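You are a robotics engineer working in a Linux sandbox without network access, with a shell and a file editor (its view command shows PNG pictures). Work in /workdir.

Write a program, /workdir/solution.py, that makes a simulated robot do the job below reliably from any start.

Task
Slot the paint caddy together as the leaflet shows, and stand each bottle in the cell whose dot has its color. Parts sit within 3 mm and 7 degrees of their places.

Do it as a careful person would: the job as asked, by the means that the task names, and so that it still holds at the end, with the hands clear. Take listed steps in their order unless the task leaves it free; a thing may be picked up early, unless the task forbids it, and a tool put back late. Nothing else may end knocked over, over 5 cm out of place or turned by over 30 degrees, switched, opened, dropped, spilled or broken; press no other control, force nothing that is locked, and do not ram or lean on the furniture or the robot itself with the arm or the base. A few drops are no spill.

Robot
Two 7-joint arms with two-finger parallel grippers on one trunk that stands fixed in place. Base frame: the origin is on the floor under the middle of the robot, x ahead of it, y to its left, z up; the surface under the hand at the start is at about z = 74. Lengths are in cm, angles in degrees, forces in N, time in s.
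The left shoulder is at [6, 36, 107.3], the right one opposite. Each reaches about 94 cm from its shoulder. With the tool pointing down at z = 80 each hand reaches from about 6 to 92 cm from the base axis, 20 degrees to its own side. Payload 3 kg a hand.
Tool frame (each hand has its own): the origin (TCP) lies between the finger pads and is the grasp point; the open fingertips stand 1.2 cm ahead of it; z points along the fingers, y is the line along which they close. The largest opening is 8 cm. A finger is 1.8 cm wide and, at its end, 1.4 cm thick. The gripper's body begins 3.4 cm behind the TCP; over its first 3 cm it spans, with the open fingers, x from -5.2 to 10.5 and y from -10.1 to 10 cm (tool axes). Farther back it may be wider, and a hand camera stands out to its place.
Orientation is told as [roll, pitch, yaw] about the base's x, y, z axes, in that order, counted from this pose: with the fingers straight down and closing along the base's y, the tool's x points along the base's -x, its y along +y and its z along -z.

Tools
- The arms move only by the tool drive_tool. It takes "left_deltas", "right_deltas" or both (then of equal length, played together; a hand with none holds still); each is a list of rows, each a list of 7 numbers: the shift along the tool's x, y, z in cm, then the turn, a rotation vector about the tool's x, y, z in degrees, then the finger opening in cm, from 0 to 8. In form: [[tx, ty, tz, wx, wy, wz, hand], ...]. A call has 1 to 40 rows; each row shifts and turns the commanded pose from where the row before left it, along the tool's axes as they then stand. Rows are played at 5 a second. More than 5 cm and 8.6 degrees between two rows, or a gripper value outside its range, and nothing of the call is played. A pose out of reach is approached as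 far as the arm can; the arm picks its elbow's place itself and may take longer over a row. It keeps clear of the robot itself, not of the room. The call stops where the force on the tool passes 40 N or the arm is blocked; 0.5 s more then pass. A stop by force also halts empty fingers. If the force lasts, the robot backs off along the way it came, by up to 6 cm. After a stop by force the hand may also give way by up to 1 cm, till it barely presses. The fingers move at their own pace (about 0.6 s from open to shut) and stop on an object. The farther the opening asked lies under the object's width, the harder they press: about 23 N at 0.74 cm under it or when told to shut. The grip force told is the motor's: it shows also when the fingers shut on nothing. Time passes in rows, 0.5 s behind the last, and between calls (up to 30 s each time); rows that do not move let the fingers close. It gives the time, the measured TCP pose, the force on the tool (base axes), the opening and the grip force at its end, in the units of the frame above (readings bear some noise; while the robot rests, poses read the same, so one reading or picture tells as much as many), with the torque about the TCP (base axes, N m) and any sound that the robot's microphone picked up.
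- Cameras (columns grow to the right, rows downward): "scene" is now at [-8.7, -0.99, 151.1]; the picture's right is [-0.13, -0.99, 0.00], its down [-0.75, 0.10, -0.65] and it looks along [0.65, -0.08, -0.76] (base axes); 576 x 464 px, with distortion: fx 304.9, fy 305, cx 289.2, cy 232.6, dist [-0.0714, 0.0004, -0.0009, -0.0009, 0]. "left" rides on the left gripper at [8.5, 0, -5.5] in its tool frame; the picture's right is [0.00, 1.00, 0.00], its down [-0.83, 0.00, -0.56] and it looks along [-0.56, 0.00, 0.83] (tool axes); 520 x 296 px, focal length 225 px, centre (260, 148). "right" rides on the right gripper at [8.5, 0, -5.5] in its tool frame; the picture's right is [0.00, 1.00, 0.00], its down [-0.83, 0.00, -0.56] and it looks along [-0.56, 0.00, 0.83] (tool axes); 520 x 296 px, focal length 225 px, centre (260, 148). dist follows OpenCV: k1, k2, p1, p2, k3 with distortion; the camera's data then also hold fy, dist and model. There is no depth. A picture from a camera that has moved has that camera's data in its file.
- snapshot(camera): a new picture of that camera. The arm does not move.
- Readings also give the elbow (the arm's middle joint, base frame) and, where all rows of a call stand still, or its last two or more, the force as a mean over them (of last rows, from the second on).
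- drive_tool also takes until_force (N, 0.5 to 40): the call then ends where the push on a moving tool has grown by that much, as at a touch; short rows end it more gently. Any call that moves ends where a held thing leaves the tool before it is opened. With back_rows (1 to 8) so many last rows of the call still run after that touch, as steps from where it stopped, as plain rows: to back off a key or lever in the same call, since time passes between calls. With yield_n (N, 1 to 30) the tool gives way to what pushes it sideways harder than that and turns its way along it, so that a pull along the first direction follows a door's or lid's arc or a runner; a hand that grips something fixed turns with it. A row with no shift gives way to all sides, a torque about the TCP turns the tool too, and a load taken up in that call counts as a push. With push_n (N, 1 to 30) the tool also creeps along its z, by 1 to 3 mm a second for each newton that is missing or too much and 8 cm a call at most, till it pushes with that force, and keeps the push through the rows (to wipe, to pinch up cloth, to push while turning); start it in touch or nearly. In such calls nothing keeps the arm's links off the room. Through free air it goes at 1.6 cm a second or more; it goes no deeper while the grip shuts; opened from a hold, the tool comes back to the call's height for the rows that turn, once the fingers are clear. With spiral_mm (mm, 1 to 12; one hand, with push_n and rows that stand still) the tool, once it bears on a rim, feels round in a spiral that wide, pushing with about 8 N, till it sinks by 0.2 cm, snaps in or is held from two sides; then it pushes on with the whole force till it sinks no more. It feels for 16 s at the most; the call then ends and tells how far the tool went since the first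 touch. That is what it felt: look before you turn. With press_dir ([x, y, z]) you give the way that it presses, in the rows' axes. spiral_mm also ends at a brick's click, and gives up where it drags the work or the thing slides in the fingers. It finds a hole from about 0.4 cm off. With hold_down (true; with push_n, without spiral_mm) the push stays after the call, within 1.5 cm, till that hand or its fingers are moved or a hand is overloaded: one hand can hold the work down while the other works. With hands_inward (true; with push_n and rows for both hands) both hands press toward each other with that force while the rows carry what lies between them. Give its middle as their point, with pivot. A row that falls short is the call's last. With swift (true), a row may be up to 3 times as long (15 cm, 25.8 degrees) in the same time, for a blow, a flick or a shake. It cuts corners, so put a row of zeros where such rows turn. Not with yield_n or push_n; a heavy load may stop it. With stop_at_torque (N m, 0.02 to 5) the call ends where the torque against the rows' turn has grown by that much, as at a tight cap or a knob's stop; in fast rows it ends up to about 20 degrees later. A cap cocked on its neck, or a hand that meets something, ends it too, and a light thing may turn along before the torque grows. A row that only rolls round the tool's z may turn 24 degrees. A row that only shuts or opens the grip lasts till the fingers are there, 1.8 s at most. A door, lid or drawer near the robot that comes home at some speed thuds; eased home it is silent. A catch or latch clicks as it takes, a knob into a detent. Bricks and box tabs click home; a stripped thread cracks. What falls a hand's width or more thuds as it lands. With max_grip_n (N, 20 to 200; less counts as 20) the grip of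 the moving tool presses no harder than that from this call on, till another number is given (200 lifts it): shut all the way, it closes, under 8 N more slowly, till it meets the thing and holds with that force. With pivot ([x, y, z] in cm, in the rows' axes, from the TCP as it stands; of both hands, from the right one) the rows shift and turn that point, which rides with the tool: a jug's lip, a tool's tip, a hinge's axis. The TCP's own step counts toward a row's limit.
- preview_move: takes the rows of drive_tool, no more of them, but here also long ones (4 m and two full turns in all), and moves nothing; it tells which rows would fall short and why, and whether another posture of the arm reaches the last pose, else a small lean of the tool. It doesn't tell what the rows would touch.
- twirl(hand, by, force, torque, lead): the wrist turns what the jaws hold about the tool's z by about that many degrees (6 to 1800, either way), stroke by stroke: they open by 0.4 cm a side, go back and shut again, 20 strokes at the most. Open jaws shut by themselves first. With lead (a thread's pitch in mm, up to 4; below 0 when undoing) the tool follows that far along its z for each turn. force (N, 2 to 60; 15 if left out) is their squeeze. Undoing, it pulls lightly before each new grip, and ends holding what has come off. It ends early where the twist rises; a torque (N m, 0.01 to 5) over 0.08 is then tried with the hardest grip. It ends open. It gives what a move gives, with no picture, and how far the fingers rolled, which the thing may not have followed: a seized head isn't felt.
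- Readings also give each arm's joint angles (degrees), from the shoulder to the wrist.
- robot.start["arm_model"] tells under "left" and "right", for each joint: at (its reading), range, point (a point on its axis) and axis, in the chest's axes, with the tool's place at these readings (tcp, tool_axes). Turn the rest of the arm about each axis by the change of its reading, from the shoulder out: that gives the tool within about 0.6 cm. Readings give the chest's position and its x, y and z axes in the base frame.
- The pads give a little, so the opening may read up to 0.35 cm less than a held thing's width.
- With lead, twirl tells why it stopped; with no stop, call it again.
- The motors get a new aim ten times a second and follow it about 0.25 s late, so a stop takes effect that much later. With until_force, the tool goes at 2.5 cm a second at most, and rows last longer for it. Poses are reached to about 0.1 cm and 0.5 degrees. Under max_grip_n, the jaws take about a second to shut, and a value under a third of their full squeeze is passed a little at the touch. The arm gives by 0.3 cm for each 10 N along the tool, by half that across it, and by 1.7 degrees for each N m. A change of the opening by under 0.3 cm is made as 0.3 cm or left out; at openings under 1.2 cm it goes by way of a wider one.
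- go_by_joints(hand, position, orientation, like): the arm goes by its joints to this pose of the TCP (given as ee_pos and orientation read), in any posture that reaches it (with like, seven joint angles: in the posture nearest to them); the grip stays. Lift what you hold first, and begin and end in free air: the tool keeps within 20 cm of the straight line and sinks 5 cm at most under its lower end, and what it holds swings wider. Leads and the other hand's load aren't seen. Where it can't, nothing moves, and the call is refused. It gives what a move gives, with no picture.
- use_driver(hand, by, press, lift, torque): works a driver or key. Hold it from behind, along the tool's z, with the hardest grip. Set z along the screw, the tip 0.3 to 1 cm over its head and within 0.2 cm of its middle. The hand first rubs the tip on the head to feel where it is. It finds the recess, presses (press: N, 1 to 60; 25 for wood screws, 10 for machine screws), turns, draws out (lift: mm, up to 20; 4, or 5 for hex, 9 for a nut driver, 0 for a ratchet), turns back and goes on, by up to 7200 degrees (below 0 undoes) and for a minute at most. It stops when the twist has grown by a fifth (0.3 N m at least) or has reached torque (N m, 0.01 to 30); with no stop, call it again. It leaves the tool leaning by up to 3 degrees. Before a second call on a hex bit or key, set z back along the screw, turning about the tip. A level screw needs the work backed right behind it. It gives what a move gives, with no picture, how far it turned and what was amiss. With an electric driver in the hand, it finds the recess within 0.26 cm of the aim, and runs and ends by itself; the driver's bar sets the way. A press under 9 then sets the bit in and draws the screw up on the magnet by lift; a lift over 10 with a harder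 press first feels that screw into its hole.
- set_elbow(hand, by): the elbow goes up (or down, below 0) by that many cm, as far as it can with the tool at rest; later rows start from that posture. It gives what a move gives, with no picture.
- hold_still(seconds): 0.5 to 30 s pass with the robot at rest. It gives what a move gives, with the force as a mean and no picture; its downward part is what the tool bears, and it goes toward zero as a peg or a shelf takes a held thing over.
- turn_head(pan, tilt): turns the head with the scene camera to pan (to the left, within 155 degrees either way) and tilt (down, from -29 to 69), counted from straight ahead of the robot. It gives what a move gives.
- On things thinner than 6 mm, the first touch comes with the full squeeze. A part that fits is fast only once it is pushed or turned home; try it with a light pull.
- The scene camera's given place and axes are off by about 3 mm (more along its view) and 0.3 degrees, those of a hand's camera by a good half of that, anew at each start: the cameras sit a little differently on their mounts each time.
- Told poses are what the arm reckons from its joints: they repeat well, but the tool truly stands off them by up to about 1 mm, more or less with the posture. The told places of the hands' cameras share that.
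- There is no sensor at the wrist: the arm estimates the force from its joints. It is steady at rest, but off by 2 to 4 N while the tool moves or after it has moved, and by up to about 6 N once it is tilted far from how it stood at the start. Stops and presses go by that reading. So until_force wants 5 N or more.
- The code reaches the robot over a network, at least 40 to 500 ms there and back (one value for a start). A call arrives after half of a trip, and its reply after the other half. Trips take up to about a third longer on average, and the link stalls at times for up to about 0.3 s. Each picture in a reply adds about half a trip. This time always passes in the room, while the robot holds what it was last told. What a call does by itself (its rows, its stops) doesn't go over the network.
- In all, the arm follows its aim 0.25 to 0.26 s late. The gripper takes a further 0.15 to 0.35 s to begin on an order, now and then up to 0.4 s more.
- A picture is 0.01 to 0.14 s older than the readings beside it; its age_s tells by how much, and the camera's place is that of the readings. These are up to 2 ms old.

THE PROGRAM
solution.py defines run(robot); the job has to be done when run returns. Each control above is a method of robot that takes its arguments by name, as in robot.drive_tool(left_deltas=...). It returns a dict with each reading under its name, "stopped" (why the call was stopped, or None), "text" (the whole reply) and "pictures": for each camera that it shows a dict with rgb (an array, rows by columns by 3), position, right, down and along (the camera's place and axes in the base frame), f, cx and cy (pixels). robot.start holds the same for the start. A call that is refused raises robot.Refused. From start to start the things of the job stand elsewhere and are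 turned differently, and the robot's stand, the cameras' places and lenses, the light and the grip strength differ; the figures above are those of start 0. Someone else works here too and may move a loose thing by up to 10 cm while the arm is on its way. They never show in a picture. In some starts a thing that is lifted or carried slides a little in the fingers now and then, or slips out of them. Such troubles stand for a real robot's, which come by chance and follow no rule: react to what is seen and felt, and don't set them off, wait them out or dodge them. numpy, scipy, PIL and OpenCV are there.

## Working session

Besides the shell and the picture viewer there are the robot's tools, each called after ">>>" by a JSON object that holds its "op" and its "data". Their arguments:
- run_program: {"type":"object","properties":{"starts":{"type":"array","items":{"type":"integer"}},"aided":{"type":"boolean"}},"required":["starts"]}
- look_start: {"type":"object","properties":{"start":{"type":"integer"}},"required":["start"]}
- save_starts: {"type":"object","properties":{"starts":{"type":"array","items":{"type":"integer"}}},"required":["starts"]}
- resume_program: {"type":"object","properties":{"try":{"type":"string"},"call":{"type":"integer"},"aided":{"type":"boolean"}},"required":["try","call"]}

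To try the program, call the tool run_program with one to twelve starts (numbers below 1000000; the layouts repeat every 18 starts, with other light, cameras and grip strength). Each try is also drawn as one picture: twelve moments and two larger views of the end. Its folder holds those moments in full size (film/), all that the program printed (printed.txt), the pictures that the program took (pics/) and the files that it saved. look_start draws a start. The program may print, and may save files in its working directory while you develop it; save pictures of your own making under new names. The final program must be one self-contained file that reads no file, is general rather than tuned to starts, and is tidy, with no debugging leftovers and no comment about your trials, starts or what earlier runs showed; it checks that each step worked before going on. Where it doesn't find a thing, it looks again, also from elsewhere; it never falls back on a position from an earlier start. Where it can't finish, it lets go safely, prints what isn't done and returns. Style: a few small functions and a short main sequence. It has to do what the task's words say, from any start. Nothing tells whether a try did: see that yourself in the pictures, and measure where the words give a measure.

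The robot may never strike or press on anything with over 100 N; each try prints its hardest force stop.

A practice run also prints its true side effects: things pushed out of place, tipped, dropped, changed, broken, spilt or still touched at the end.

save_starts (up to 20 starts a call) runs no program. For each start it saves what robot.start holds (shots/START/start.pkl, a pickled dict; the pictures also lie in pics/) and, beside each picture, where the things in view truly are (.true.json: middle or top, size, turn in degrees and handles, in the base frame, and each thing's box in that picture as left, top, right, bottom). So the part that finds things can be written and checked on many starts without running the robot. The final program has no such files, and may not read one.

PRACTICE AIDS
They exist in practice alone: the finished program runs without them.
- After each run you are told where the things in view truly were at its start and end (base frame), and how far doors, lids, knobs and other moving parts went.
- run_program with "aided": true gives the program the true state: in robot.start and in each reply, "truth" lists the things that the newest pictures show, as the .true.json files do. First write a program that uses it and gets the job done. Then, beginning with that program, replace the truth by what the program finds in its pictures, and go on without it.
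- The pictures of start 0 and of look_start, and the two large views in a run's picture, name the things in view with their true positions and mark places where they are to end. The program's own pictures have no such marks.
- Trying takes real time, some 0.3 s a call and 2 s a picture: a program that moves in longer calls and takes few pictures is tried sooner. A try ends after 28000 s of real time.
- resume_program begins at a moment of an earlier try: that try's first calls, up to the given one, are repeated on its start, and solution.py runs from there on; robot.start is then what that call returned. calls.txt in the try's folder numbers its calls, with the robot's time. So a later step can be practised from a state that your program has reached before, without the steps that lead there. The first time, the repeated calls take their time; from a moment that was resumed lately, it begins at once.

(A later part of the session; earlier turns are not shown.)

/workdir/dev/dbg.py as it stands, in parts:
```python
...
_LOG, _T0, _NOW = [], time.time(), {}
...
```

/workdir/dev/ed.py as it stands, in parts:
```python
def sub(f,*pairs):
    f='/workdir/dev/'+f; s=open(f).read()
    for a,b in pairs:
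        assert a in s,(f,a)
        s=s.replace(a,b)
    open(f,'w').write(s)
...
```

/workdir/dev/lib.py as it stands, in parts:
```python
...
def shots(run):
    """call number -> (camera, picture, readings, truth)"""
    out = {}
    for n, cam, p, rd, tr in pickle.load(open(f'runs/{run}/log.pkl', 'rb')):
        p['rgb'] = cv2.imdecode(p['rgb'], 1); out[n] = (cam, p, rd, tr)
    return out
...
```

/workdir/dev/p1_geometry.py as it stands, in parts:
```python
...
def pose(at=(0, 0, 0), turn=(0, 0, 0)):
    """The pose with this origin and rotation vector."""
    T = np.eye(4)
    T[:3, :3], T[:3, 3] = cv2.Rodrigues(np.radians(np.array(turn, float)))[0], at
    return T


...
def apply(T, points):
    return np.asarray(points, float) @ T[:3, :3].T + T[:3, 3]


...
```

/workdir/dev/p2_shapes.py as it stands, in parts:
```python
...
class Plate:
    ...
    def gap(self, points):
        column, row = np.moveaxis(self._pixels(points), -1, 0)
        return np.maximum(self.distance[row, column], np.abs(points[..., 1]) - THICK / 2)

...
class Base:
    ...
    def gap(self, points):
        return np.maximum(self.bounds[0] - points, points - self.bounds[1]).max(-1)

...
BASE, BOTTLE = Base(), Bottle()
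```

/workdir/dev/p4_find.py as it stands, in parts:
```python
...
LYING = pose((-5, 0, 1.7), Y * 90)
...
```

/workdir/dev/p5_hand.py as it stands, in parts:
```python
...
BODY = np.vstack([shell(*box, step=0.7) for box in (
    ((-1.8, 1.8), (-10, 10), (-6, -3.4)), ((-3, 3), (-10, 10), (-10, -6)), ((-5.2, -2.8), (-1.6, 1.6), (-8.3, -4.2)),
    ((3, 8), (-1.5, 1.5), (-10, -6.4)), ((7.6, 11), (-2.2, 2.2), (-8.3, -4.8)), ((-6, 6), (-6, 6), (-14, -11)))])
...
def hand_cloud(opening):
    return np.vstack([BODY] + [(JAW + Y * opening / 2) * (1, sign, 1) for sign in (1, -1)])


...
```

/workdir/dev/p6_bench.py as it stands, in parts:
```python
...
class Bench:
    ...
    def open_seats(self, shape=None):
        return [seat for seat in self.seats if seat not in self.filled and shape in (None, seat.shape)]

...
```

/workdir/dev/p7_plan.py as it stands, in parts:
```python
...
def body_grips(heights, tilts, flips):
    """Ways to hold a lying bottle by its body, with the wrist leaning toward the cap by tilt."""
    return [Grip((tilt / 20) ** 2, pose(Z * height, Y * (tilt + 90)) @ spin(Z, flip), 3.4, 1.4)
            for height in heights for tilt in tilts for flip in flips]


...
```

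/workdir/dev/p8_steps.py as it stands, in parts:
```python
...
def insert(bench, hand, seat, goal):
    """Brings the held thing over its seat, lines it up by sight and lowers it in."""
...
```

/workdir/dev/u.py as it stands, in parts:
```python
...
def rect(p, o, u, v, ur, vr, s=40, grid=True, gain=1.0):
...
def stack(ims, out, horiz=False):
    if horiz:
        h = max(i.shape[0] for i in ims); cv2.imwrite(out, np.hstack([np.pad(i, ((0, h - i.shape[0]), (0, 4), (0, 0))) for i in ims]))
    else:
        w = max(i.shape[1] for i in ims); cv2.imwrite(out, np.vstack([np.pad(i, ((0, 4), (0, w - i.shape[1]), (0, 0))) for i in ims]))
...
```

```bash
cd /workdir/dev && cat p8_steps.py dbg.py build.sh sum.sh ed.py lib.py t_pic.py u.py
```

```text
# ---------------------------------------------------------------- taking and setting

def lookout(bench, thing, way):
    """A tool pose near the grip from which the camera sees the thing's face, not just its edge."""
    above = shifted(way.start @ way.grip.pose, Z * 6)
    if thing.shape is BOTTLE:
        return above
    choices = [above @ pose(Y * sign * (3 + thing.shape.height / 3)) for sign in (1, -1)]
    best = min(choices, key=lambda T: way.hand.stretch(T) + 0.3 * norm(T[:2, 3] - bench.base[:2, 3]))
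    return shifted(best, Z * max(0, bench.relief().lift(apply(best, hand_cloud(way.hand.opening)), 1.6)))


def take(bench, thing, way):
    """Looks at a thing from close by, grips it and lifts it a little."""
    hand, grip, name = way.hand, way.grip, thing.shape.name
    others, turn = bench.things(thing), inv(thing.pose) @ way.start
    note('TAKE', name, thing.middle - bench.base[:3, 3], hand.side, 'cost %.1f' % way.cost, 'grip', rel(grip.pose @ DOWN).round(), 'pick', np.hstack(hand.angles(way.start @ grip.pose)[:2]).round(), 'put', np.hstack(hand.angles(way.goal @ grip.pose)[:2]).round(), way.goal[2, 3].round(1))  # DEV
    hand.opening = min(grip.width + grip.slack, 8)
    bench.call(hand, lookout(bench, thing, way))
    sure, seen = refine(thing, [hand.look()], others)
    note('  seen', rel(inv(thing.pose) @ seen.pose), refine.last, true_error(seen))  # DEV
    if sure < 0.25:
        raise Trouble(f'the {name} is not where it was')
    thing.pose = seen.pose
    goal = thing.pose @ turn @ grip.pose
    hand.travel(shifted(goal, Z * 3.7), bench.relief())
    if hand.move(goal, step=0.5, until_force=10):
        raise Trouble(f'the hand met something on its way to the {name}')
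    hand.grip(0)
    if not -0.4 < hand.width - grip.width < 0.25:
        raise Trouble(f'the fingers did not close on the {name}')
    bench.loose.remove(thing)
    view, held = hand.look(), inv(grip.pose)
    hand.load = Thing(thing.shape, shifted(held, (inv(hand.pose) @ thing.pose @ turn - held)[:3, 3] * (1, 0, 1)))
    hand.load.pose = inv(hand.pose) @ fit([hand.held], [view], [0.05, 0.05, 0.05, 0.3, 0.2, 0.3], others, spans=(2, 1.5))[0]
    note('  grip', rel(grip.pose @ hand.load.pose), hand.width, true_error(hand.held))  # DEV
    hand.taken, hand.change = hand.load.pose, np.zeros(2)
    hand.move(shifted(hand.pose, Z * 2), step=0.5)


def track(hand, view, others, touched=False):
    """Finds how far the held thing has slid between the pads since it was taken, or swung at a touch."""
    shape, taken = hand.load.shape, hand.pose @ hand.taken
    steps = grid(np.arange(-0.32, 1.0, 0.08), np.arange(-8, 8.1, 1) if touched else [0]).reshape(-1, 2)
    poses = [shifted(hand.pose @ spin(Y, swing) @ hand.taken, -Z * slide) for slide, swing in hand.change + steps]
    costs = np.abs(steps) @ ((0.2, 0.003) if touched else (0.04, 0))
    score, thing = scan(Thing(shape, taken), [view], inv(taken) @ poses, others, costs)
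    T, share = fit([thing], [view], [0.03, 0.05, 0.06, 0.3, 0.5, 0.3], others, spans=(2.5, 1.5, 1.5))
    if share > 0.2:
        hand.change = hand.change + steps[norm((poses - thing.pose).reshape(-1, 16)).argmin()]
        hand.load.pose = inv(hand.pose) @ T
    note('  track', hand.change, rel(inv(taken) @ T), '%.2f %.2f' % (score, share), true_error(hand.held))  # DEV


def observe(bench, hand, touched=False):
    view = hand.look()
    bench.follow_caddy(view, bench.loose + [hand.held])
    track(hand, view, bench.things(), touched)


def let_go(hand):
    hand.load = None
    hand.grip(min(hand.width + 0.8, 8))
    hand.move(shifted(hand.pose, Z * 4), step=1.5)


def insert(bench, hand, seat, goal):
    """Brings the held thing over its seat, lines it up by sight and lowers it in."""
    shape, goal = seat.shape, inv(bench.base) @ goal
    drop = goal[2, 3] - seat.pose[2, 3]
    entry = (GROOVE if shape is DIVIDER else SIDE.height) - drop

    def aim(offset):
        return bench.base @ shifted(goal, offset) @ inv(hand.load.pose)

    bench.call(hand, aim(X * np.sign(goal[0, 3]) * (shape is BOTTLE) + Z * (entry + 2.5)))
    observe(bench, hand)
    for dither in ((0, 0, 0), (0, 0, 0), (0, 0.07, 0), (0, -0.07, 0), (0.12, 0, 0), (-0.12, 0, 0)):
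        dither = np.multiply(dither, 1 if shape is DIVIDER else 2)
        hand.move(aim(Z * (entry + 0.8)), step=1)
        observe(bench, hand)
        hand.move(aim(dither + Z * (entry + 0.3)))
        touched = hand.move(aim(dither - Z * 0.3 * (drop < 0.1)), step=0.3, until_force=7)
        left = (inv(bench.base @ goal) @ hand.held.pose)[2, 3]
        note('  push', dither, touched, 'left %.2f' % left, hand.reply[hand.side + '_force'])  # DEV
        if left < (1.0 if shape is BOTTLE else 0.25):
            let_go(hand)
            bench.filled.append(seat)
            return
        hand.move(shifted(hand.pose, Z * (entry + 0.8 - left)), step=1)
        observe(bench, hand, touched=True)
    raise Trouble(f'the {shape.name} does not go into its place')


def set_down(bench, hand, goal):
    """Stands or lays the held thing on the mat and gives its pose there."""
    bench.call(hand, shifted(goal, Z * 3) @ inv(hand.load.pose))
    track(hand, hand.look(), bench.things())
    hand.move(shifted(goal, Z * 1) @ inv(hand.load.pose), step=1)
    hand.move(shifted(goal, Z * -0.4) @ inv(hand.load.pose), step=0.3, until_force=6)
    let_go(hand)


def carry(bench, thing, way, seat=None):
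    """Carries out a plan, unless a bottle has to be set aside first."""
    for bottle in in_the_way(bench, thing, way)[:1]:
        thing, seat = bottle, None
        way = plan(bench, bottle, top_grips(BOTTLE), upright_starts(bottle), standing_goals(bench, bottle))
    take(bench, thing, way)
    if seat:
        insert(bench, way.hand, seat, way.goal)
    else:
        set_down(bench, way.hand, way.goal)
        thing.pose = way.goal
        bench.loose.append(thing)


def stand_up(bench, bottle):
    """Stands a lying bottle up with the hand aslant. Where there is no room for that, first lays it in the open."""
    level = flat(*bottle.middle, yaw_of(bottle.pose @ spin(Y, -90)))
    starts = [(abs(roll) / 10, level @ pose(-5 * X, Y * 90) @ spin(Z, roll)) for roll in (0, 15, -15, 30, -30)]
    slanted = body_grips([6.4], [40, 45], [0])
    if bench.inside(bottle.middle) > 4:
        try:
            return carry(bench, bottle, plan(bench, bottle, slanted, starts, standing_goals(bench, bottle)))
        except NoWay:
            pass
    others = Relief(bench.things(bottle))
    goals = [(cost, T @ LYING) for cost, spot in free_spots(bench, bottle, 4) for T in alike(BOTTLE, spot)]
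    goals = [(cost + min(hand.effort(T @ slanted[0].pose) for hand in bench.hands)
              + others.crowding(apply(T @ slanted[0].pose, BODY)), T) for cost, T in goals]
    carry(bench, bottle, plan(bench, bottle, body_grips([4.2], [0, 12, -12, 24, -24], [0, 180]), starts, goals))


def advance(bench):
    """Does the next piece of the job."""
    seat = ([s for s in bench.open_seats() if any(t.shape is s.shape for t in bench.loose)] + bench.open_seats())[0]  # DEV
    parts = [thing for thing in bench.loose if thing.shape is seat.shape and (thing.shape is not BOTTLE or thing.seat)]
    if not parts:
        raise Trouble(f'a {seat.shape.name} was not found')
    thing = min(parts, key=lambda t: (not t.upright, t.middle[0] if seat.shape is DIVIDER else norm(t.middle - bench.base[:3, 3])))
    seat = thing.seat or seat
    if thing.upright:
        carry(bench, thing, plan(bench, thing, top_grips(thing.shape), upright_starts(thing), seat_goals(bench, seat)), seat)
    else:
        stand_up(bench, thing)


def run(robot):
    bench = Bench(robot)
    bench.locate()
    bench.survey()
    troubles = 0
    while bench.open_seats() and troubles < 3:
        try:
            advance(bench)
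        except Trouble as trouble:
            note('TROUBLE', trouble)  # DEV
            troubles += 1
            for hand in bench.hands:
                if hand.load:
                    return
                hand.opening = 8
                hand.move(shifted(hand.pose, Z * 5))
            bench.survey()
    for hand in bench.hands:
        bench.park(hand)
    note('OPEN', len(bench.open_seats()))  # DEV


# ---- development wrapper
import pickle, time, traceback
np.set_printoptions(precision=2, suppress=True, linewidth=200)
_LOG, _T0, _NOW = [], time.time(), {}
def note(*a):
    with open('notes.txt', 'a') as f: print('[%d %.0f]' % (_NOW.get('n', 0), _NOW.get('time', 0)), *a, file=f)
def rel(T): return np.r_[T[:3, 3], turn_of(T)]
def true_error(thing):
    ts = [t for t in _NOW.get('truth') or [] if thing.shape.name in t['name']]
    if not ts: return ''
    t = min(ts, key=lambda t: norm(np.array(t['centre']) - thing.middle))
    d = thing.middle - t['centre']
    return 'err %s tilt %s' % (d, t['tilt']) if norm(d) < 3 else ''
class Spy:
    def __init__(s, robot):
        s.r, s.start, s.Refused = robot, robot.start, robot.Refused
        _NOW.update(robot.start); _NOW['n'] = 0
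    def __getattr__(s, name):
        def call(**kw):
            r = getattr(s.r, name)(**kw)
            _NOW['n'] += 1
            if name == 'snapshot':
                p = dict(r['pictures'][kw['camera']]); p['rgb'] = cv2.imencode('.png', p['rgb'])[1]
                _LOG.append((_NOW['n'], kw['camera'], p, {k: v for k, v in _NOW.items() if k.startswith(('left', 'right', 'time'))}, r.get('truth')))
                if r.get('truth') is not None: _NOW['truth'] = r['truth']
            else:
                _NOW.update({k: v for k, v in r.items() if k != 'truth'})
                if name != 'preview_move':
                    side = 'left' if 'left_deltas' in kw or kw.get('hand') == 'left' else 'right'
                    extra = [l for l in r['text'].split('\n') if not l.startswith(('left_', 'right_', 'time', 'chest', 'head pan', 'left joints allow', 'right joints allow'))]
                    with open('moves.txt', 'a') as f: print(_NOW['n'], r['time'], name[:5], side[0], r[side + '_ee_pos'], r[side + '_orientation'], 'F', r[side + '_force'], 'w', r[side + '_width'], r[side + '_gripper_force'], 'E', np.round(r[side + '_elbow']).astype(int), {k: v for k, v in kw.items() if 'deltas' not in k} or '', ' '.join(extra)[:260], file=f)
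            return r
        return call
_run = run
def run(robot):
    try:
        _run(Spy(robot))
    except BaseException:
        note(traceback.format_exc()[-900:])
    finally:
        pickle.dump(_LOG, open('log.pkl', 'wb')); note('wall', round(time.time() - _T0), 'cpu', round(time.process_time()))
#!/bin/bash
# build.sh [experiment.py] : development build with the logging wrapper
cd /workdir; cat dev/p[0-9]*_*.py $@ dev/dbg.py > solution.py; python3 -m py_compile solution.py
#!/bin/bash
# sum.sh runprefix : short summary of runs
for d in /workdir/runs/$1_*; do echo "== $(basename $d): $(grep -c TAKE $d/notes.txt) takes, $(grep -c push $d/notes.txt) pushes, $(tail -1 $d/notes.txt)"; grep -E "TROUBLE|OPEN|Error|Trouble" $d/notes.txt | cut -c1-200; done
def sub(f,*pairs):
    f='/workdir/dev/'+f; s=open(f).read()
    for a,b in pairs:
        assert a in s,(f,a)
        s=s.replace(a,b)
    open(f,'w').write(s)
def cut(f,a,b,new):
    """replace from the start of a up to the start of b (or the end)"""
    f='/workdir/dev/'+f; s=open(f).read(); i=s.index(a); j=s.index(b,i) if b else len(s)
    open(f,'w').write(s[:i]+new+s[j:])
import glob, sys, time
sys.path.insert(0, '/workdir/dev')
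from u import *
for f in sorted(glob.glob('/workdir/dev/p[0-9]*_*.py')): exec(compile(open(f).read(), f, 'exec'))
def note(*a): print(*a) if VERBOSE[0] else None
VERBOSE=[1]
def true_error(t): return ''
np.set_printoptions(precision=2, suppress=True, linewidth=170)
def draw(view, things, others=(), im=None, sc=3, col=(0,255,0)):
    if im is None: im = cv2.resize(np.clip(view.rgb*(130/max(view.rgb.mean(),70)),0,255).astype(np.uint8), None, fx=sc, fy=sc, interpolation=cv2.INTER_CUBIC)
    if things:
        P = outline_of(view, things, others)[:, :3]
        if len(P):
            for q in view.project(P): cv2.circle(im, tuple(int(round(v)) for v in (q + .5) * sc - .5), 1 if sc>2 else 0, col, -1)
    return im
def truth(run): return pickle.load(open(f'runs/{run}/truth.pkl','rb'))
def rel(T): return np.r_[T[:3, 3], turn_of(T)]
def shots(run):
    """call number -> (camera, picture, readings, truth)"""
    out = {}
    for n, cam, p, rd, tr in pickle.load(open(f'runs/{run}/log.pkl', 'rb')):
        p['rgb'] = cv2.imdecode(p['rgb'], 1); out[n] = (cam, p, rd, tr)
    return out
def survey(s, tags, cache={}):
    if not cache: cache.update(pickle.load(open('/workdir/dev/mounts.pkl', 'rb')))
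    V = views(f'005_start{s}')
    return [View(V[t], cache[s, t[0]][0], 8) for t in tags.split()], cache[s, 'L'][1]
STARTS = (0,1,2,3,4,7,8,11,12)
import sys; sys.path.insert(0,'dev')
from lib import *
# t_pic.py scale cols run:call ...
ims=[]; labs=[]; C={}
for a in sys.argv[3:]:
    r,n=a.split(':'); 
    if r not in C: C[r]=shots(r)
    n=min(C[r],key=lambda k:abs(k-int(n))); im=C[r][n][1]['rgb'].astype(float)
    ims.append(np.clip(im*(120/max(im.mean(),60)),0,255).astype(np.uint8)); labs.append(f'{r}:{n}')
mont(ims,int(sys.argv[2]),sc=float(sys.argv[1]),labels=labs)
import pickle, json, cv2, numpy as np
def load(path):
    d = json.load(open(path + '.json')); d = {k: (np.array(v, float) if isinstance(v, list) else v) for k, v in d.items()}
    d['rgb'] = cv2.imread(path + '.png')[..., ::-1].copy(); return d
def proj(p, X):
    X = np.asarray(X, float) - p['position']
    z = X @ p['along']; x = X @ p['right'] / z; y = X @ p['down'] / z
    if 'dist' in p:
        k1, k2, p1, p2, k3 = p['dist']; r2 = x * x + y * y; g = 1 + k1 * r2 + k2 * r2 ** 2 + k3 * r2 ** 3
        x, y = x * g + 2 * p1 * x * y + p2 * (r2 + 2 * x * x), y * g + p1 * (r2 + 2 * y * y) + 2 * p2 * x * y
    return np.stack([p['cx'] + p['f'] * x, p['cy'] + p.get('fy', p['f']) * y], -1)
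def rect(p, o, u, v, ur, vr, s=40, grid=True, gain=1.0):
    a, b = np.meshgrid(np.arange(ur[0], ur[1], 1 / s), np.arange(vr[0], vr[1], 1 / s))
    X = np.array(o, float) + a[..., None] * np.array(u, float) + b[..., None] * np.array(v, float)
    q = proj(p, X).astype(np.float32)
    im = cv2.remap(p['rgb'][..., ::-1].copy(), q[..., 0], q[..., 1], cv2.INTER_CUBIC)
    im = np.clip(im * gain, 0, 255).astype(np.uint8)
    if grid:
        for i in range(int(np.ceil(ur[0])), int(ur[1]) + 1):
            for j in range(int(np.ceil(vr[0])), int(vr[1]) + 1):
                x, y = int((i - ur[0]) * s), int((j - vr[0]) * s)
                cv2.circle(im, (x, y), 1, (0, 255, 0), -1)
            cv2.putText(im, str(i), (int((i - ur[0]) * s) - 4, 12), 0, 0.4, (255, 255, 0), 1)
        for j in range(int(np.ceil(vr[0])), int(vr[1]) + 1): cv2.putText(im, str(j), (0, int((j - vr[0]) * s) + 4), 0, 0.4, (255, 255, 0), 1)
    return im
def stack(ims, out, horiz=False):
    if horiz:
        h = max(i.shape[0] for i in ims); cv2.imwrite(out, np.hstack([np.pad(i, ((0, h - i.shape[0]), (0, 4), (0, 0))) for i in ims]))
    else:
        w = max(i.shape[1] for i in ims); cv2.imwrite(out, np.vstack([np.pad(i, ((0, 4), (0, w - i.shape[1]), (0, 0))) for i in ims]))
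def log(run): return pickle.load(open(f'runs/{run}/log.pkl', 'rb'))
def views(run): return {t: p for t, p, *_ in log(run)}
def mont(ims, cols, out='v/a.png', sc=1.0, labels=None):
    ims = [cv2.resize(np.ascontiguousarray(i), None, fx=sc, fy=sc, interpolation=cv2.INTER_CUBIC if sc > 1 else cv2.INTER_AREA) for i in ims]
    h, w = max(i.shape[0] for i in ims), max(i.shape[1] for i in ims)
    M = np.zeros((-(-len(ims) // cols) * h, cols * w, 3), np.uint8)
    for k, i in enumerate(ims):
        if labels: cv2.putText(i, str(labels[k]), (2, 12), 0, 0.45, (0, 255, 0), 1)
        M[k // cols * h:k // cols * h + i.shape[0], k % cols * w:k % cols * w + i.shape[1]] = i
    cv2.imwrite(out, M[..., ::-1])
```

```bash
cd /workdir && python3 - <<'E'
import sys; sys.path.insert(0,'dev')
from ed import *
sub('dbg.py',("""            r = getattr(s.r, name)(**kw)
""","""            if _NOW['n'] > MAXCALLS or time.time() - _T0 > MAXWALL: raise SystemExit('DEV cap')
            r = getattr(s.r, name)(**kw)
"""),("_LOG, _T0, _NOW =","MAXCALLS, MAXWALL = 1100, 1200\n_LOG, _T0, _NOW ="))
sub('p8_steps.py',("""    while bench.open_seats() and troubles < 3:
        try:""","""    for _ in range(40):
        if not bench.open_seats() or troubles >= 3:
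            break
        try:"""))
E
bash dev/build.sh; for s in 0 7; do echo == $s; grep -n -E "TAKE|TROUBLE" runs/013_start$s/notes.txt | head -28 | cut -c1-200; done; echo; cat runs/013_start2/notes.txt | tail -42 | cut -c1-200; df -h /workdir | tail -1
```

```text
== 0
10:[37 79] TAKE divider [-7.71 23.01  1.45] left cost 3.9 grip [ 2.  0.  5.  0. -0.  0.] pick [-0. -0.  0. -0.] put [ 0.  0. -0. -0.] 75.5
18:[53 126] TAKE divider [-7.71 18.48  1.44] left cost 3.4 grip [ 2.  0.  5.  0. -0.  0.] pick [-0. -0.  0. -0.] put [ 0. -0.  0. -0.] 75.5
26:[68 151] TAKE divider [-7.68 27.55  1.39] left cost 3.3 grip [ 0.  0.  5.  0. -0.  0.] pick [ 0. -0.  0. -0.] put [  -0.   -0.    0. -180.] 75.5
34:[83 179] TAKE divider [ 7.26 18.51  1.42] left cost 3.5 grip [ 0.  0.  5.  0. -0.  0.] pick [-0.  0.  0. -0.] put [ 0.  0. -0.  0.] 75.5
42:[98 206] TAKE divider [ 7.34 23.02  1.4 ] left cost 3.3 grip [ 0.  0.  5.  0. -0.  0.] pick [-0.  0.  0. -0.] put [ 0. -0.  0.  0.] 75.6
55:[119 236] TAKE divider [ 7.21 27.51  1.38] left cost 3.2 grip [ 0.  0.  5.  0. -0.  0.] pick [-0. -0.  0. -0.] put [-0.  0.  0. -1.] 75.5
63:[134 260] TAKE side [ 0.35 32.05  1.04] left cost 4.6 grip [-9.  0.  4.  0. -0.  0.] pick [ 0. -0.  0. -0.] put [  0.  -0.   0. -90.] 76.3
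71:[149 287] TAKE side [ 0.39 36.51  1.04] left cost 2.6 grip [ 0.  0.  4.  0. -0.  0.] pick [ 0. -0.  0. -0.] put [  0.   0.  -0. -90.] 76.3
79:[164 316] TAKE handle [12.91 -3.08  5.94] right cost 2.3 grip [ 0.  0. 14.  0. -0.  0.] pick [ 0. -0.  0. 90.] put [ 0.  0. -0. 90.] 76.3
87:[180 350] TAKE bottle [-12.22  -4.63   3.52] right cost 3.2 grip [ 0.  0.  9.  0. 12.  0.] pick [-12.   0.   0.  90.] put [ 0. 12. -0. -0.] 76.4
95:[195 379] TAKE bottle [ -3.76 -18.05   3.47] right cost 6.6 grip [ 0.  0.  9.  0. 12.  0.] pick [-12.   0.   0.  90.] put [-0. 12.  0. -0.] 78.5
103:[210 407] TAKE bottle [-10.12 -19.06   3.48] right cost 5.0 grip [ 0.  0.  9.  0. 12.  0.] pick [-12.   0.   0.  90.] put [ -0. -12.   0. 180.] 76.3
111:[225 436] TAKE bottle [  0.05 -23.66   3.41] right cost 5.3 grip [ 0.  0.  9.  0. -0.  0.] pick [ 0. -0.  0. 60.] put [  0.  -0.   0. 150.] 78.5
119:[240 465] TAKE bottle [  9.81 -32.09   3.41] right cost 5.9 grip [ 0.  0.  9.  0. -0.  0.] pick [-0. -0.  0. 60.] put [ 0. -0.  0. -0.] 78.5
127:[255 493] TAKE bottle [-11.8  -32.46   3.43] right cost 5.2 grip [ 0.  0.  9.  0. 12.  0.] pick [-10.   6.   0.  60.] put [ -6. -10.   0. 150.] 78.5
135:[270 522] TAKE bottle [-16.23 -39.63   3.44] right cost 4.9 grip [ 0.  0.  9.  0. 24.  0.] pick [-12.  21.   0.  30.] put [ 12. -21.   0. 210.] 77.1
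143:[285 554] TAKE bottle [  7.63 -45.36   2.59] right cost 5.4 grip [ 0.  0.  9.  0. -0.  0.] pick [-0. -0.  0. 30.] put [-0. -0.  0. -0.] 78.4
151:[300 585] TAKE bottle [ -8.65 -46.2    2.57] right cost 5.8 grip [  0.   0.   9.   0. -12.   0.] pick [10. -6.  0. 60.] put [  0. -12.   0.  -0.] 78.4
159:[315 616] TAKE bottle [ 23.21 -32.73  -0.57] right cost 5.2 grip [  0.   0.   4.  -0. -90.  -0.] pick [-0. -0.  0. -2.] put [ 0. -0.  0. 60.] 76.6
163:[328 639] TAKE bottle [  6.   -34.     0.25] right cost 4.4 grip [  0.   0.   4.  -0. -90.  -0.] pick [ 0. -0.  0. 60.] put [ 0. -0.  0. 60.] 76.6
167:[341 658] TAKE bottle [  6.   -34.     0.25] right cost 4.4 grip [  0.   0.   4.  -0. -90.  -0.] pick [ 0. -0.  0. 60.] put [ 0. -0.  0. 60.] 76.6
171:[354 678] TAKE bottle [  6.   -34.     0.25] right cost 4.4 grip [  0.   0.   4.  -0. -90.  -0.] pick [ 0. -0.  0. 60.] put [ 0. -0.  0. 60.] 76.6
175:[367 697] TAKE bottle [  6.   -34.     0.25] right cost 4.4 grip [  0.   0.   4.  -0. -90.  -0.] pick [ 0. -0.  0. 60.] put [ 0. -0.  0. 60.] 76.6
179:[380 716] TAKE bottle [  6.   -34.     0.25] right cost 4.4 grip [  0.   0.   4.  -0. -90.  -0.] pick [ 0. -0.  0. 60.] put [ 0. -0.  0. 60.] 76.6
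183:[393 736] TAKE bottle [  6.   -34.     0.25] right cost 4.4 grip [  0.   0.   4.  -0. -90.  -0.] pick [ 0. -0.  0. 60.] put [ 0. -0.  0. 60.] 76.6
187:[406 755] TAKE bottle [  6.   -34.     0.25] right cost 4.4 grip [  0.   0.   4.  -0. -90.  -0.] pick [ 0. -0.  0. 60.] put [ 0. -0.  0. 60.] 76.6
191:[419 774] TAKE bottle [  6.   -34.     0.25] right cost 4.4 grip [  0.   0.   4.  -0. -90.  -0.] pick [ 0. -0.  0. 60.] put [ 0. -0.  0. 60.] 76.6
195:[432 793] TAKE bottle [  6.   -34.     0.25] right cost 4.4 grip [  0.   0.   4.  -0. -90.  -0.] pick [ 0. -0.  0. 60.] put [ 0. -0.  0. 60.] 76.6
== 7
10:[37 80] TAKE divider [-7.75 18.55  1.52] right cost 4.8 grip [ 0.  0.  5.  0. 12.  0.] pick [ -0. -12.   0. 180.] put [ 0. 12. -0. -0.] 75.5
18:[52 132] TAKE divider [-7.71 22.8   1.49] right cost 7.5 grip [ 0.  0.  5.  0. 12.  0.] pick [ -0. -12.   0. 180.] put [ 0. 12. -0. -0.] 75.5
26:[67 163] TAKE divider [-7.7  27.33  1.43] left cost 4.7 grip [ -2.   0.   5.   0. -12.   0.] pick [ -0. -12.   0.  -0.] put [ -0. -12.   0.  -0.] 75.5
34:[83 193] TAKE divider [ 7.22 18.39  1.47] left cost 4.6 grip [  0.   0.   5.   0. -12.   0.] pick [ -0. -12.   0.  -0.] put [ -0. -12.   0.  -0.] 75.5
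42:[98 217] TAKE divider [ 7.23 22.89  1.43] left cost 4.3 grip [  0.   0.   5.   0. -12.   0.] pick [ -0. -12.   0.  -0.] put [ -0. -12.   0.  -0.] 75.5
50:[113 240] TAKE divider [ 7.3  27.4   1.36] left cost 4.2 grip [  0.   0.   5.   0. -12.   0.] pick [ -0. -12.   0.  -0.] put [ -0. -12.   0.   0.] 75.5
63:[134 268] TAKE side [ 0.5  31.94  0.99] left cost 7.8 grip [ -9.   0.   4.   0. -12.   0.] pick [ -0. -12.   0.  -0.] put [-12.  -0.   0. -90.] 76.4
71:[149 297] TAKE side [ 0.53 36.42  0.93] left cost 3.9 grip [ 0.  0.  4.  0. -0.  0.] pick [-0. -0.  0. -0.] put [ -0.   0.   0. -90.] 76.4
79:[164 324] TAKE handle [12.84 -3.03  5.96] right cost 18.6 grip [ -4.   0.  14.   0. -24.   0.] pick [24. -9.  0. 92.] put [24.  0. -0. 90.] 76.4
92:[186 367] TAKE bottle [-10.5  -11.01   3.53] right cost 7.5 grip [  0.   0.   9.   0. -12.   0.] pick [10. -6.  0. 60.] put [  6. -10.   0.  30.] 77.7
100:[201 393] TAKE bottle [-15.79   3.84   3.41] left cost 4.2 grip [  0.   0.   9.   0. -12.   0.] pick [-10.  -6.   0. -60.] put [ -6. -10.   0. -30.] 77.1
108:[217 426] TAKE bottle [ -4.05 -16.64   3.56] right cost 7.6 grip [ 0.  0.  9.  0. -0.  0.] pick [ 0.  0. -0. 60.] put [-0.  0.  0. -0.] 78.5
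116:[233 459] TAKE bottle [  6.33 -17.8    3.63] right cost 11.1 grip [ 0.  0.  9.  0. -0.  0.] pick [-0. -0.  0. 60.] put [-0.  0.  0. -0.] 78.4
124:[248 486] TAKE bottle [-16.02 -16.86   3.51] right cost 8.5 grip [ 0.  0.  9.  0. -0.  0.] pick [-0. -0.  0. 60.] put [-0.  0.  0. -0.] 78.4
132:[263 512] TAKE bottle [ -5.26 -24.33   3.55] right cost 6.1 grip [ 0.  0.  9.  0. -0.  0.] pick [-0.  0.  0. 30.] put [-0.  0.  0. -0.] 78.5
140:[278 538] TAKE bottle [ 13.4  -21.59   3.67] right cost 5.2 grip [  0.   0.   9.   0. -24.   0.] pick [ 12. -21.   0.  30.] put [ 12. -21.   0.  30.] 77.0
148:[293 565] TAKE bottle [-11.58 -24.49   3.5 ] right cost 5.8 grip [ 0.  0.  9.  0. -0.  0.] pick [ 0.  0. -0. 60.] put [  0.   0.  -0. 150.] 78.4
156:[308 592] TAKE bottle [ -8.68 -38.53   3.51] right cost 6.2 grip [  0.   0.   9.   0. -12.   0.] pick [  6. -10.   0.  30.] put [ -0. -12.   0.  -0.] 78.5
164:[323 621] TAKE bottle [  1.68 -46.89  -0.33] right cost 6.1 grip [   0.    0.    4.  127.   -0. -127.] pick [-0. -0.  0. 93.] put [  0.   0.  -0. -30.] 76.6
168:[336 646] TAKE bottle [ -2.  -32.    0.3] right cost 5.6 grip [  0.   0.   4.  -0. -90.  -0.] pick [  0.   0.  -0. 150.] put [ 0. -0.  0. 60.] 76.6
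172:[349 673] TAKE bottle [ -4.  -32.    0.3] right cost 5.0 grip [  0.   0.   4.  -0. -90.  -0.] pick [ 0. -0.  0. 60.] put [ 0. -0.  0. 60.] 76.6
176:[362 692] TAKE bottle [ -4.  -32.    0.3] right cost 5.0 grip [  0.   0.   4.  -0. -90.  -0.] pick [ 0. -0.  0. 60.] put [ 0. -0.  0. 60.] 76.6
180:[375 711] TAKE bottle [ -4.  -32.    0.3] right cost 5.0 grip [  0.   0.   4.  -0. -90.  -0.] pick [ 0. -0.  0. 60.] put [ 0. -0.  0. 60.] 76.6
184:[388 730] TAKE bottle [ -4.  -32.    0.3] right cost 5.0 grip [  0.   0.   4.  -0. -90.  -0.] pick [ 0. -0.  0. 60.] put [ 0. -0.  0. 60.] 76.6
188:[401 750] TAKE bottle [ -4.  -32.    0.3] right cost 5.0 grip [  0.   0.   4.  -0. -90.  -0.] pick [ 0. -0.  0. 60.] put [ 0. -0.  0. 60.] 76.6
192:[414 769] TAKE bottle [ -4.  -32.    0.3] right cost 5.0 grip [  0.   0.   4.  -0. -90.  -0.] pick [ 0. -0.  0. 60.] put [ 0. -0.  0. 60.] 76.6
196:[427 789] TAKE bottle [ -4.  -32.    0.3] right cost 5.0 grip [  0.   0.   4.  -0. -90.  -0.] pick [ 0. -0.  0. 60.] put [ 0. -0.  0. 60.] 76.6
200:[440 808] TAKE bottle [ -4.  -32.    0.3] right cost 5.0 grip [  0.   0.   4.  -0. -90.  -0.] pick [ 0. -0.  0. 60.] put [ 0. -0.  0. 60.] 76.6

[135 272]   caddy [ 0.03 -0.01  0.03  0.04 -0.05  0.06] 0.73 n 753
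[135 272]   track [0. 0.] [ 0.01 -0.   -0.   -0.1  -0.07  0.09] 0.61 0.69 err [ 0.11 -0.    0.04] tilt 0
[137 274]   caddy [-0.04  0.01  0.01  0.06 -0.    0.1 ] 0.73 n 620
[137 274]   track [0. 0.] [ 0.   -0.01 -0.   -0.16 -0.05  0.08] 0.57 0.60 err [0.09 0.03 0.03] tilt 0
[139 277]   push [0 0 0] False left -0.30 [-2.2, 1.3, 5.1]
[141 281] TAKE side [ 0.51 32.13  1.02] left cost 4.8 grip [-9.  0.  4.  0. -0.  0.] pick [-0.  0.  0.  0.] put [  0.  -0.   0. -90.] 76.3
[143 285]   seen [-0.   -0.08  0.   -0.   -0.    0.04] 0.44 0.57 err [0.09 0.01 0.03] tilt 0
[147 290]   grip [-0.01  0.04 -0.05 -0.15 -0.05  0.07] 0.55 err [ 0.08 -0.03  0.02] tilt 0
[150 297]   caddy [ 0.03 -0.1  -0.    0.01  0.09 -0.02] 0.67 n 850
[150 297]   track [-0.32  0.  ] [-0.    0.01  0.31 -0.09  0.08  0.1 ] 0.50 0.72 err [0.13 0.06 0.3 ] tilt 0
[152 299]   caddy [ 0.   -0.    0.03 -0.    0.1   0.  ] 0.69 n 713
[152 299]   track [-0.32  0.  ] [-0.   -0.    0.32  0.    0.08  0.02] 0.46 0.56 err [0.14 0.03 0.36] tilt 0
[154 305]   push [0 0 0] True left 0.41 [0.1, -0.4, 2.3]
[156 308]   caddy [ 0.01  0.02  0.01  0.03  0.03 -0.05] 0.72 n 725
[156 308]   track [-0.32  0.  ] [-0.01  0.    0.31 -0.12  0.09  0.08] 0.43 0.58 err [0.17 0.02 0.29] tilt 0
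[158 309]   caddy [-0.    0.01  0.01  0.03  0.02 -0.04] 0.72 n 735
[158 309]   track [-0.4  0. ] [-0.01  0.    0.38 -0.03 -0.14  0.04] 0.43 0.59 err [0.09 0.09 0.45] tilt 0
[160 315]   push [0 0 0] True left 0.38 [1.7, -0.4, 1.8]
[162 318]   caddy [ 0.01 -0.04 -0.01  0.02  0.08 -0.03] 0.70 n 717
[162 318]   track [-0.32  0.  ] [-0.    0.    0.31 -0.03  0.09  0.05] 0.48 0.65 err [0.13 0.   0.36] tilt 0
[164 319]   caddy [ 0.02  0.02 -0.01  0.09  0.16  0.08] 0.72 n 728
[164 319]   track [-0.32  0.  ] [-0.01  0.01  0.31 -0.05  0.18  0.05] 0.42 0.59 err [0.11 0.03 0.29] tilt 0
[166 325]   push [0.   0.14 0.  ] True left 0.35 [0.0, -0.8, -0.5]
[168 328]   caddy [-0.02  0.01  0.   -0.08  0.05  0.07] 0.70 n 704
[168 328]   track [-0.32  0.  ] [-0.   -0.    0.31  0.01  0.07  0.01] 0.46 0.56 err [0.12 0.02 0.3 ] tilt 0
[170 329]   caddy [-0.01  0.01  0.02 -0.04  0.05 -0.02] 0.69 n 723
[170 329]   track [-0.32  0.  ] [-0.01  0.    0.31 -0.05  0.16  0.05] 0.44 0.59 err [ 0.1  -0.02  0.4 ] tilt 0
[172 333]   push [ 0.   -0.14  0.  ] True left 2.81 [0.1, -1.1, 3.6]
[174 335]   caddy [-0.    0.01 -0.01  0.05 -0.    0.16] 0.67 n 746
[174 335]   track [-0.32  0.  ] [-0.    0.01  0.31 -0.08  0.14  0.06] 0.42 0.54 err [ 0.13 -0.01  0.32] tilt 1
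[176 337]   caddy [ 0.01 -0.   -0.01  0.05  0.01 -0.01] 0.70 n 723
[176 337]   track [-0.32  0.  ] [-0.01  0.01  0.31 -0.04  0.1   0.06] 0.43 0.58 err [ 0.1  -0.02  0.34] tilt 0
[178 341]   push [0.24 0.   0.  ] True left 2.63 [0.8, 0.2, 3.0]
[180 343]   caddy [ 0.03 -0.    0.01  0.04 -0.04  0.02] 0.69 n 723
[180 343]   track [-0.32  0.  ] [-0.01  0.    0.31  0.04  0.18  0.01] 0.55 0.69 err [0.11 0.02 0.37] tilt 0
[182 344]   caddy [-0.   -0.01  0.02  0.01  0.03 -0.01] 0.69 n 729
[182 344]   track [-0.32  0.  ] [-0.   -0.    0.31  0.08  0.09 -0.02] 0.42 0.56 err [0.14 0.04 0.31] tilt 0
[184 349]   push [-0.24  0.    0.  ] True left 2.66 [1.1, 0.1, 1.7]
[186 350]   caddy [ 0.03  0.02  0.    0.1  -0.02 -0.02] 0.71 n 729
[186 350]   track [-0.32  0.  ] [-0.01  0.    0.31 -0.03  0.14  0.05] 0.49 0.67 err [0.12 0.03 0.4 ] tilt 0
[186 350] TROUBLE the side does not go into its place
[186 350] wall 247 cpu 27
/dev/vda        252G  4.6G   77G   6% /
```

```bash
cd /workdir && rm -rf runs/013_start0/pics runs/013_start7/pics runs/013_start0/log.pkl runs/013_start7/log.pkl; du -sh runs/013_start0 runs/013_start7; cat runs/013_start23/notes.txt | grep -E "TAKE|TROUBLE|find" | cut -c1-150; python3 - <<'E'
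import sys; sys.path.insert(0,'dev')
from lib import *
print(cv2.__version__, hasattr(cv2,'createLineSegmentDetector'))
for g in body_grips([6.4],[30,35,40,45,50],[0]):
    T=LYING@g.pose
    print(BOTTLE.gap(apply(g.pose,BODY)).min().round(2), 'lying lowest', apply(T,hand_cloud(4.8))[:,2].min().round(2), apply(T,BODY)[:,2].min().round(2), 'standing lowest', apply(g.pose,hand_cloud(4.8))[:,2].min().round(2), T[:3,2], g.pose[:3,2])
S=shots('013_start23'); print(list(S))
E
```

```text
9.1M	runs/013_start0
5.4M	runs/013_start7
[37 76] find handle False 1 of 1 [0.54 0.29 0.28]
[37 76] find divider False 6 of 6 [0.61 0.57 0.54 0.54 0.54 0.53 0.51 0.51]
[37 76] find side False 2 of 2 [0.65 0.58 0.49 0.42]
[37 76] find bottle False 9 of 10 [0.69 0.69 0.68 0.68 0.67 0.65 0.64 0.63 0.62 0.62 0.58 0.55]
[37 76] find bottle True 1 of 1 [0.7  0.69 0.39]
[37 76] TAKE bottle [  3.43 -20.05   3.51] right cost 7.7 grip [ 0.  0.  9.  0. -0.  0.] pick [ 0.  0. -0. 60.] put [ 0. -0.  0. 60.] 74.9
[50 118] TAKE divider [-7.72 18.55  1.44] left cost 3.6 grip [ 2.  0.  5.  0. -0.  0.] pick [-0. -0.  0. -1.] put [ 0.  0. -0. -0.] 75.5
[66 144] TAKE divider [-7.76 27.53  1.42] left cost 3.5 grip [ 0.  0.  5.  0. -0.  0.] pick [ 0. -0.  0. -0.] put [   0.   -0.    0. -180.] 75.5
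[81 172] TAKE divider [-7.71 23.09  1.44] left cost 2.9 grip [ 0.  0.  5.  0. -0.  0.] pick [-0. -0.  0. -0.] put [-0. -0.  0. -0.] 75.5
[102 204] TAKE divider [ 7.22 18.47  1.42] left cost 3.6 grip [ 0.  0.  5.  0. -0.  0.] pick [-0. -0.  0. -0.] put [-0. -0.  0. -0.] 75.5
[123 231] TAKE divider [ 7.23 22.97  1.43] left cost 3.5 grip [ 0.  0.  5.  0. -0.  0.] pick [-0. -0.  0. -0.] put [-0. -0.  0. -0.] 75.5
[138 253] TAKE divider [ 7.3  27.46  1.42] left cost 3.4 grip [ 0.  0.  5.  0. -0.  0.] pick [-0. -0.  0. -0.] put [-0.  0.  0. -0.] 75.5
[153 275] TAKE side [ 0.53 32.01  1.06] left cost 4.7 grip [-9.  0.  4.  0. -0.  0.] pick [-0. -0.  0. -0.] put [ -0.  -0.   0. -90.] 76.3
[161 288] TROUBLE the side slipped out of the fingers
[183 328] find handle False 1 of 1 [0.53 0.23 0.19]
[183 328] find side False 2 of 2 [0.62 0.43 0.41 0.39]
[183 328] find bottle False 9 of 10 [0.7  0.7  0.7  0.65 0.64 0.64 0.64 0.63 0.62 0.61 0.59 0.58]
[183 328] find bottle True 1 of 1 [0.68 0.68 0.46]
[183 328] TAKE side [-20.97 -15.84   0.96] left cost 8.1 grip [ -9.   0.   4.   0. -24.   0.] pick [-24.   0.   0. -90.] put [-24.   0.   0. -90.] 76.
[189 357] TROUBLE the fingers did not close on the side
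[211 399] find handle False 1 of 1 [0.55 0.21 0.21]
[211 399] find side False 1 of 2 [0.61 0.38 0.38 0.38]
[211 399] find bottle False 9 of 10 [0.73 0.72 0.68 0.66 0.66 0.65 0.65 0.64 0.63 0.6  0.6  0.56]
[211 399] find bottle True 1 of 1 [0.65 0.65 0.46]
[211 399] TAKE side [ 0.56 36.52  1.05] left cost 4.2 grip [-9.  0.  4.  0. -0.  0.] pick [-0. -0.  0. -0.] put [ -0.  -0.   0. -90.] 76.3
[219 429] TROUBLE the side slipped out of the fingers
[241 470] find handle False 1 of 1 [0.54 0.21 0.21]
[241 470] find side False 2 of 2 [0.62 0.44 0.4  0.39]
[241 470] find bottle False 9 of 10 [0.73 0.71 0.71 0.68 0.66 0.65 0.65 0.65 0.64 0.64 0.64 0.59]
[241 470] find bottle True 1 of 1 [0.68 0.68 0.43]
4.12.0 True
0.82 lying lowest 0.21 2.74 standing lowest -0.73 [-0.5   0.   -0.87] [ 0.87  0.   -0.5 ]
0.54 lying lowest 0.2 2.16 standing lowest 0.14 [-0.57  0.   -0.82] [ 0.82  0.   -0.57]
0.24 lying lowest 0.2 1.57 standing lowest 1.06 [-0.64  0.   -0.77] [ 0.77  0.   -0.64]
0.08 lying lowest 0.22 0.99 standing lowest 2.02 [-0.71  0.   -0.71] [ 0.71  0.   -0.71]
0.06 lying lowest 0.24 0.42 standing lowest 3.01 [-0.77  0.   -0.64] [ 0.64  0.   -0.77]
[3, 4, 7, 9, 11, 14, 16, 18, 20, 22, 24, 26, 29, 31, 33, 35, 37, 39, 43, 46, 53, 57, 60, 62, 68, 72, 75, 77, 83, 87, 90, 92, 96, 98, 104, 108, 111, 113, 117, 119, 125, 129, 132, 134, 140, 144, 147, 149, 155, 159, 166, 168, 170, 172, 175, 177, 179, 181, 183, 186, 194, 196, 198, 200, 203, 205, 207, 209, 211, 214, 218, 224, 226, 228, 230, 233, 235, 237, 239, 241]
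```

```bash
cd /workdir && python3 dev/t_pic.py 1.5 2 013_start23:155 013_start23:226 013_start23:228 013_start23:230
```

```text
(no output)
```

View /workdir/v/a.png

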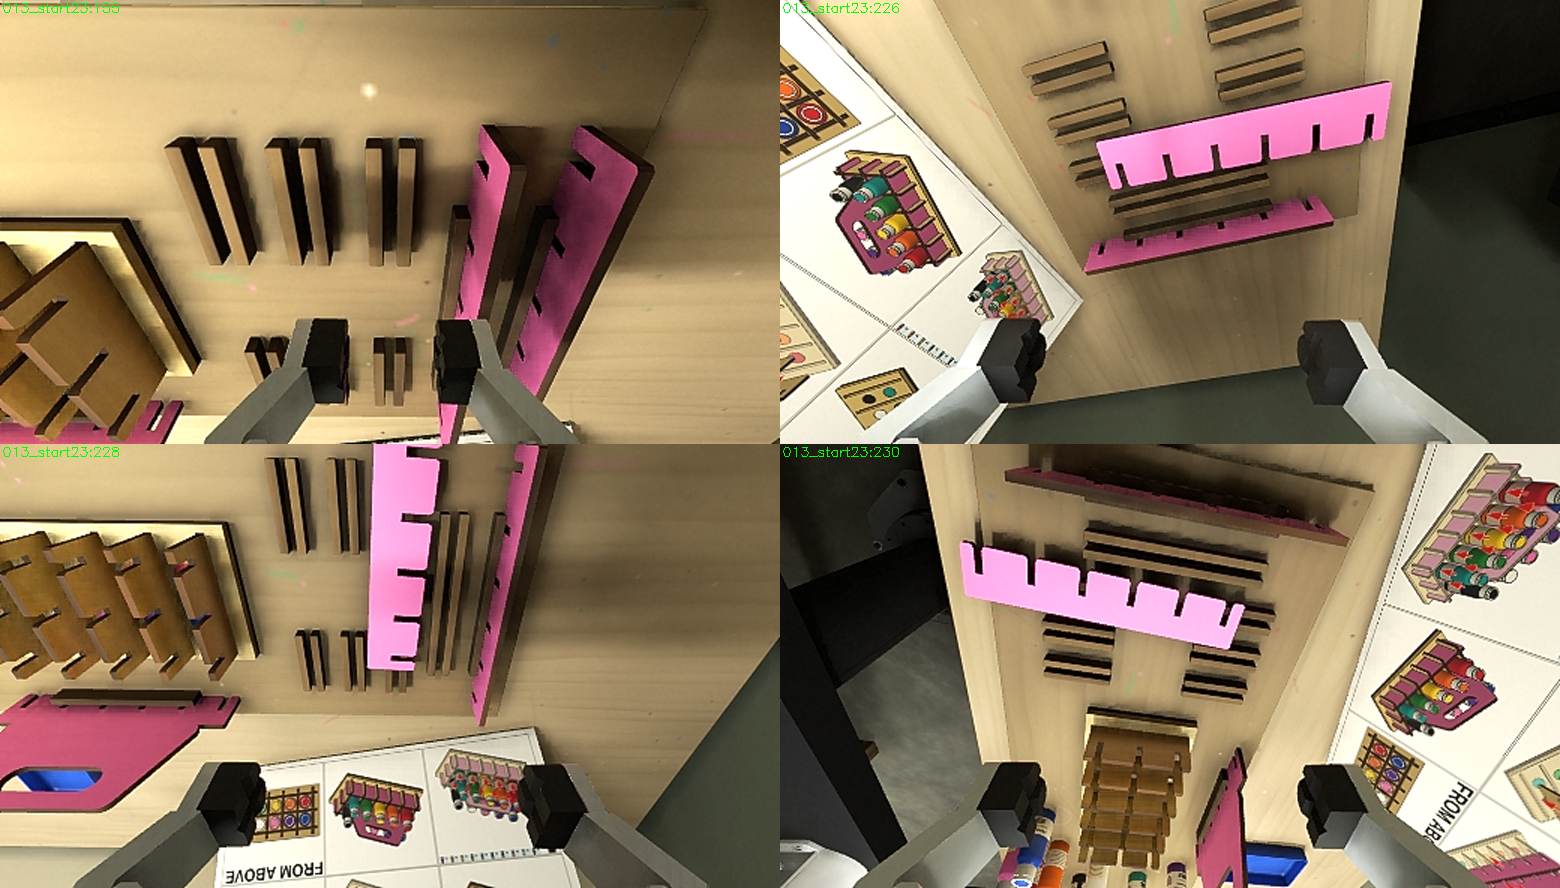

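```bash
cd /workdir && sed -n 1,4p runs/013_start23/notes.txt && cat > dev/t_rail.py <<'E'
import sys; sys.path.insert(0,'dev')
from lib import *
S=shots('013_start23')
for n in (226,228,230,194,196,198):
    p=S[n][1]
    # triangulate by photo-consistency later
a=rect(S[155][1],(59.4,5*0,76.3),(1,0,0),(0,1,0),(-14,2),(15,40),s=30,gain=1.2)
b=rect(S[228][1],(59.4,0,76.3),(1,0,0),(0,1,0),(-14,14),(15,40),s=30,gain=1.2)
stack([a,b],'v/a.png',True)
# rail-top height by correlation between views
for z in np.arange(75.9,76.8,0.1):
    ims=[rect(S[n][1],(59.4,0,z),(1,0,0),(0,1,0),(-11,-4),(17,25),s=20,grid=False).mean(-1) for n in (155,226,228,230)]
    ims=[(i-i.mean())/i.std() for i in ims]
    print(round(z,1),np.array([(ims[0]*i).mean() for i in ims[1:]]))
E
python3 dev/t_rail.py
```

```text
[4 4] base [59.65 -0.02 75.86 -0.   -0.   -0.25] 0.972808536970142
[11 23] mount [ 0.08  0.16 -0.11 -0.13  0.11  0.  ] base [59.58 -0.01 76.3   0.    0.   -0.16] 0.9846595267169345
[18 42] mount [-0.03 -0.07 -0.13  0.14 -0.16 -0.11] base [59.46  0.08 76.3   0.    0.   -0.33] 0.9790196457080098
[37 76] find handle False 1 of 1 [0.54 0.29 0.28]
75.9 [0.03 0.72 0.67]
76.0 [0.06 0.76 0.72]
76.1 [0.09 0.81 0.76]
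76.2 [0.12 0.84 0.78]
76.3 [0.16 0.87 0.79]
76.4 [0.2  0.88 0.78]
76.5 [0.23 0.87 0.76]
76.6 [0.18 0.85 0.73]
76.7 [0.1  0.81 0.7 ]
```

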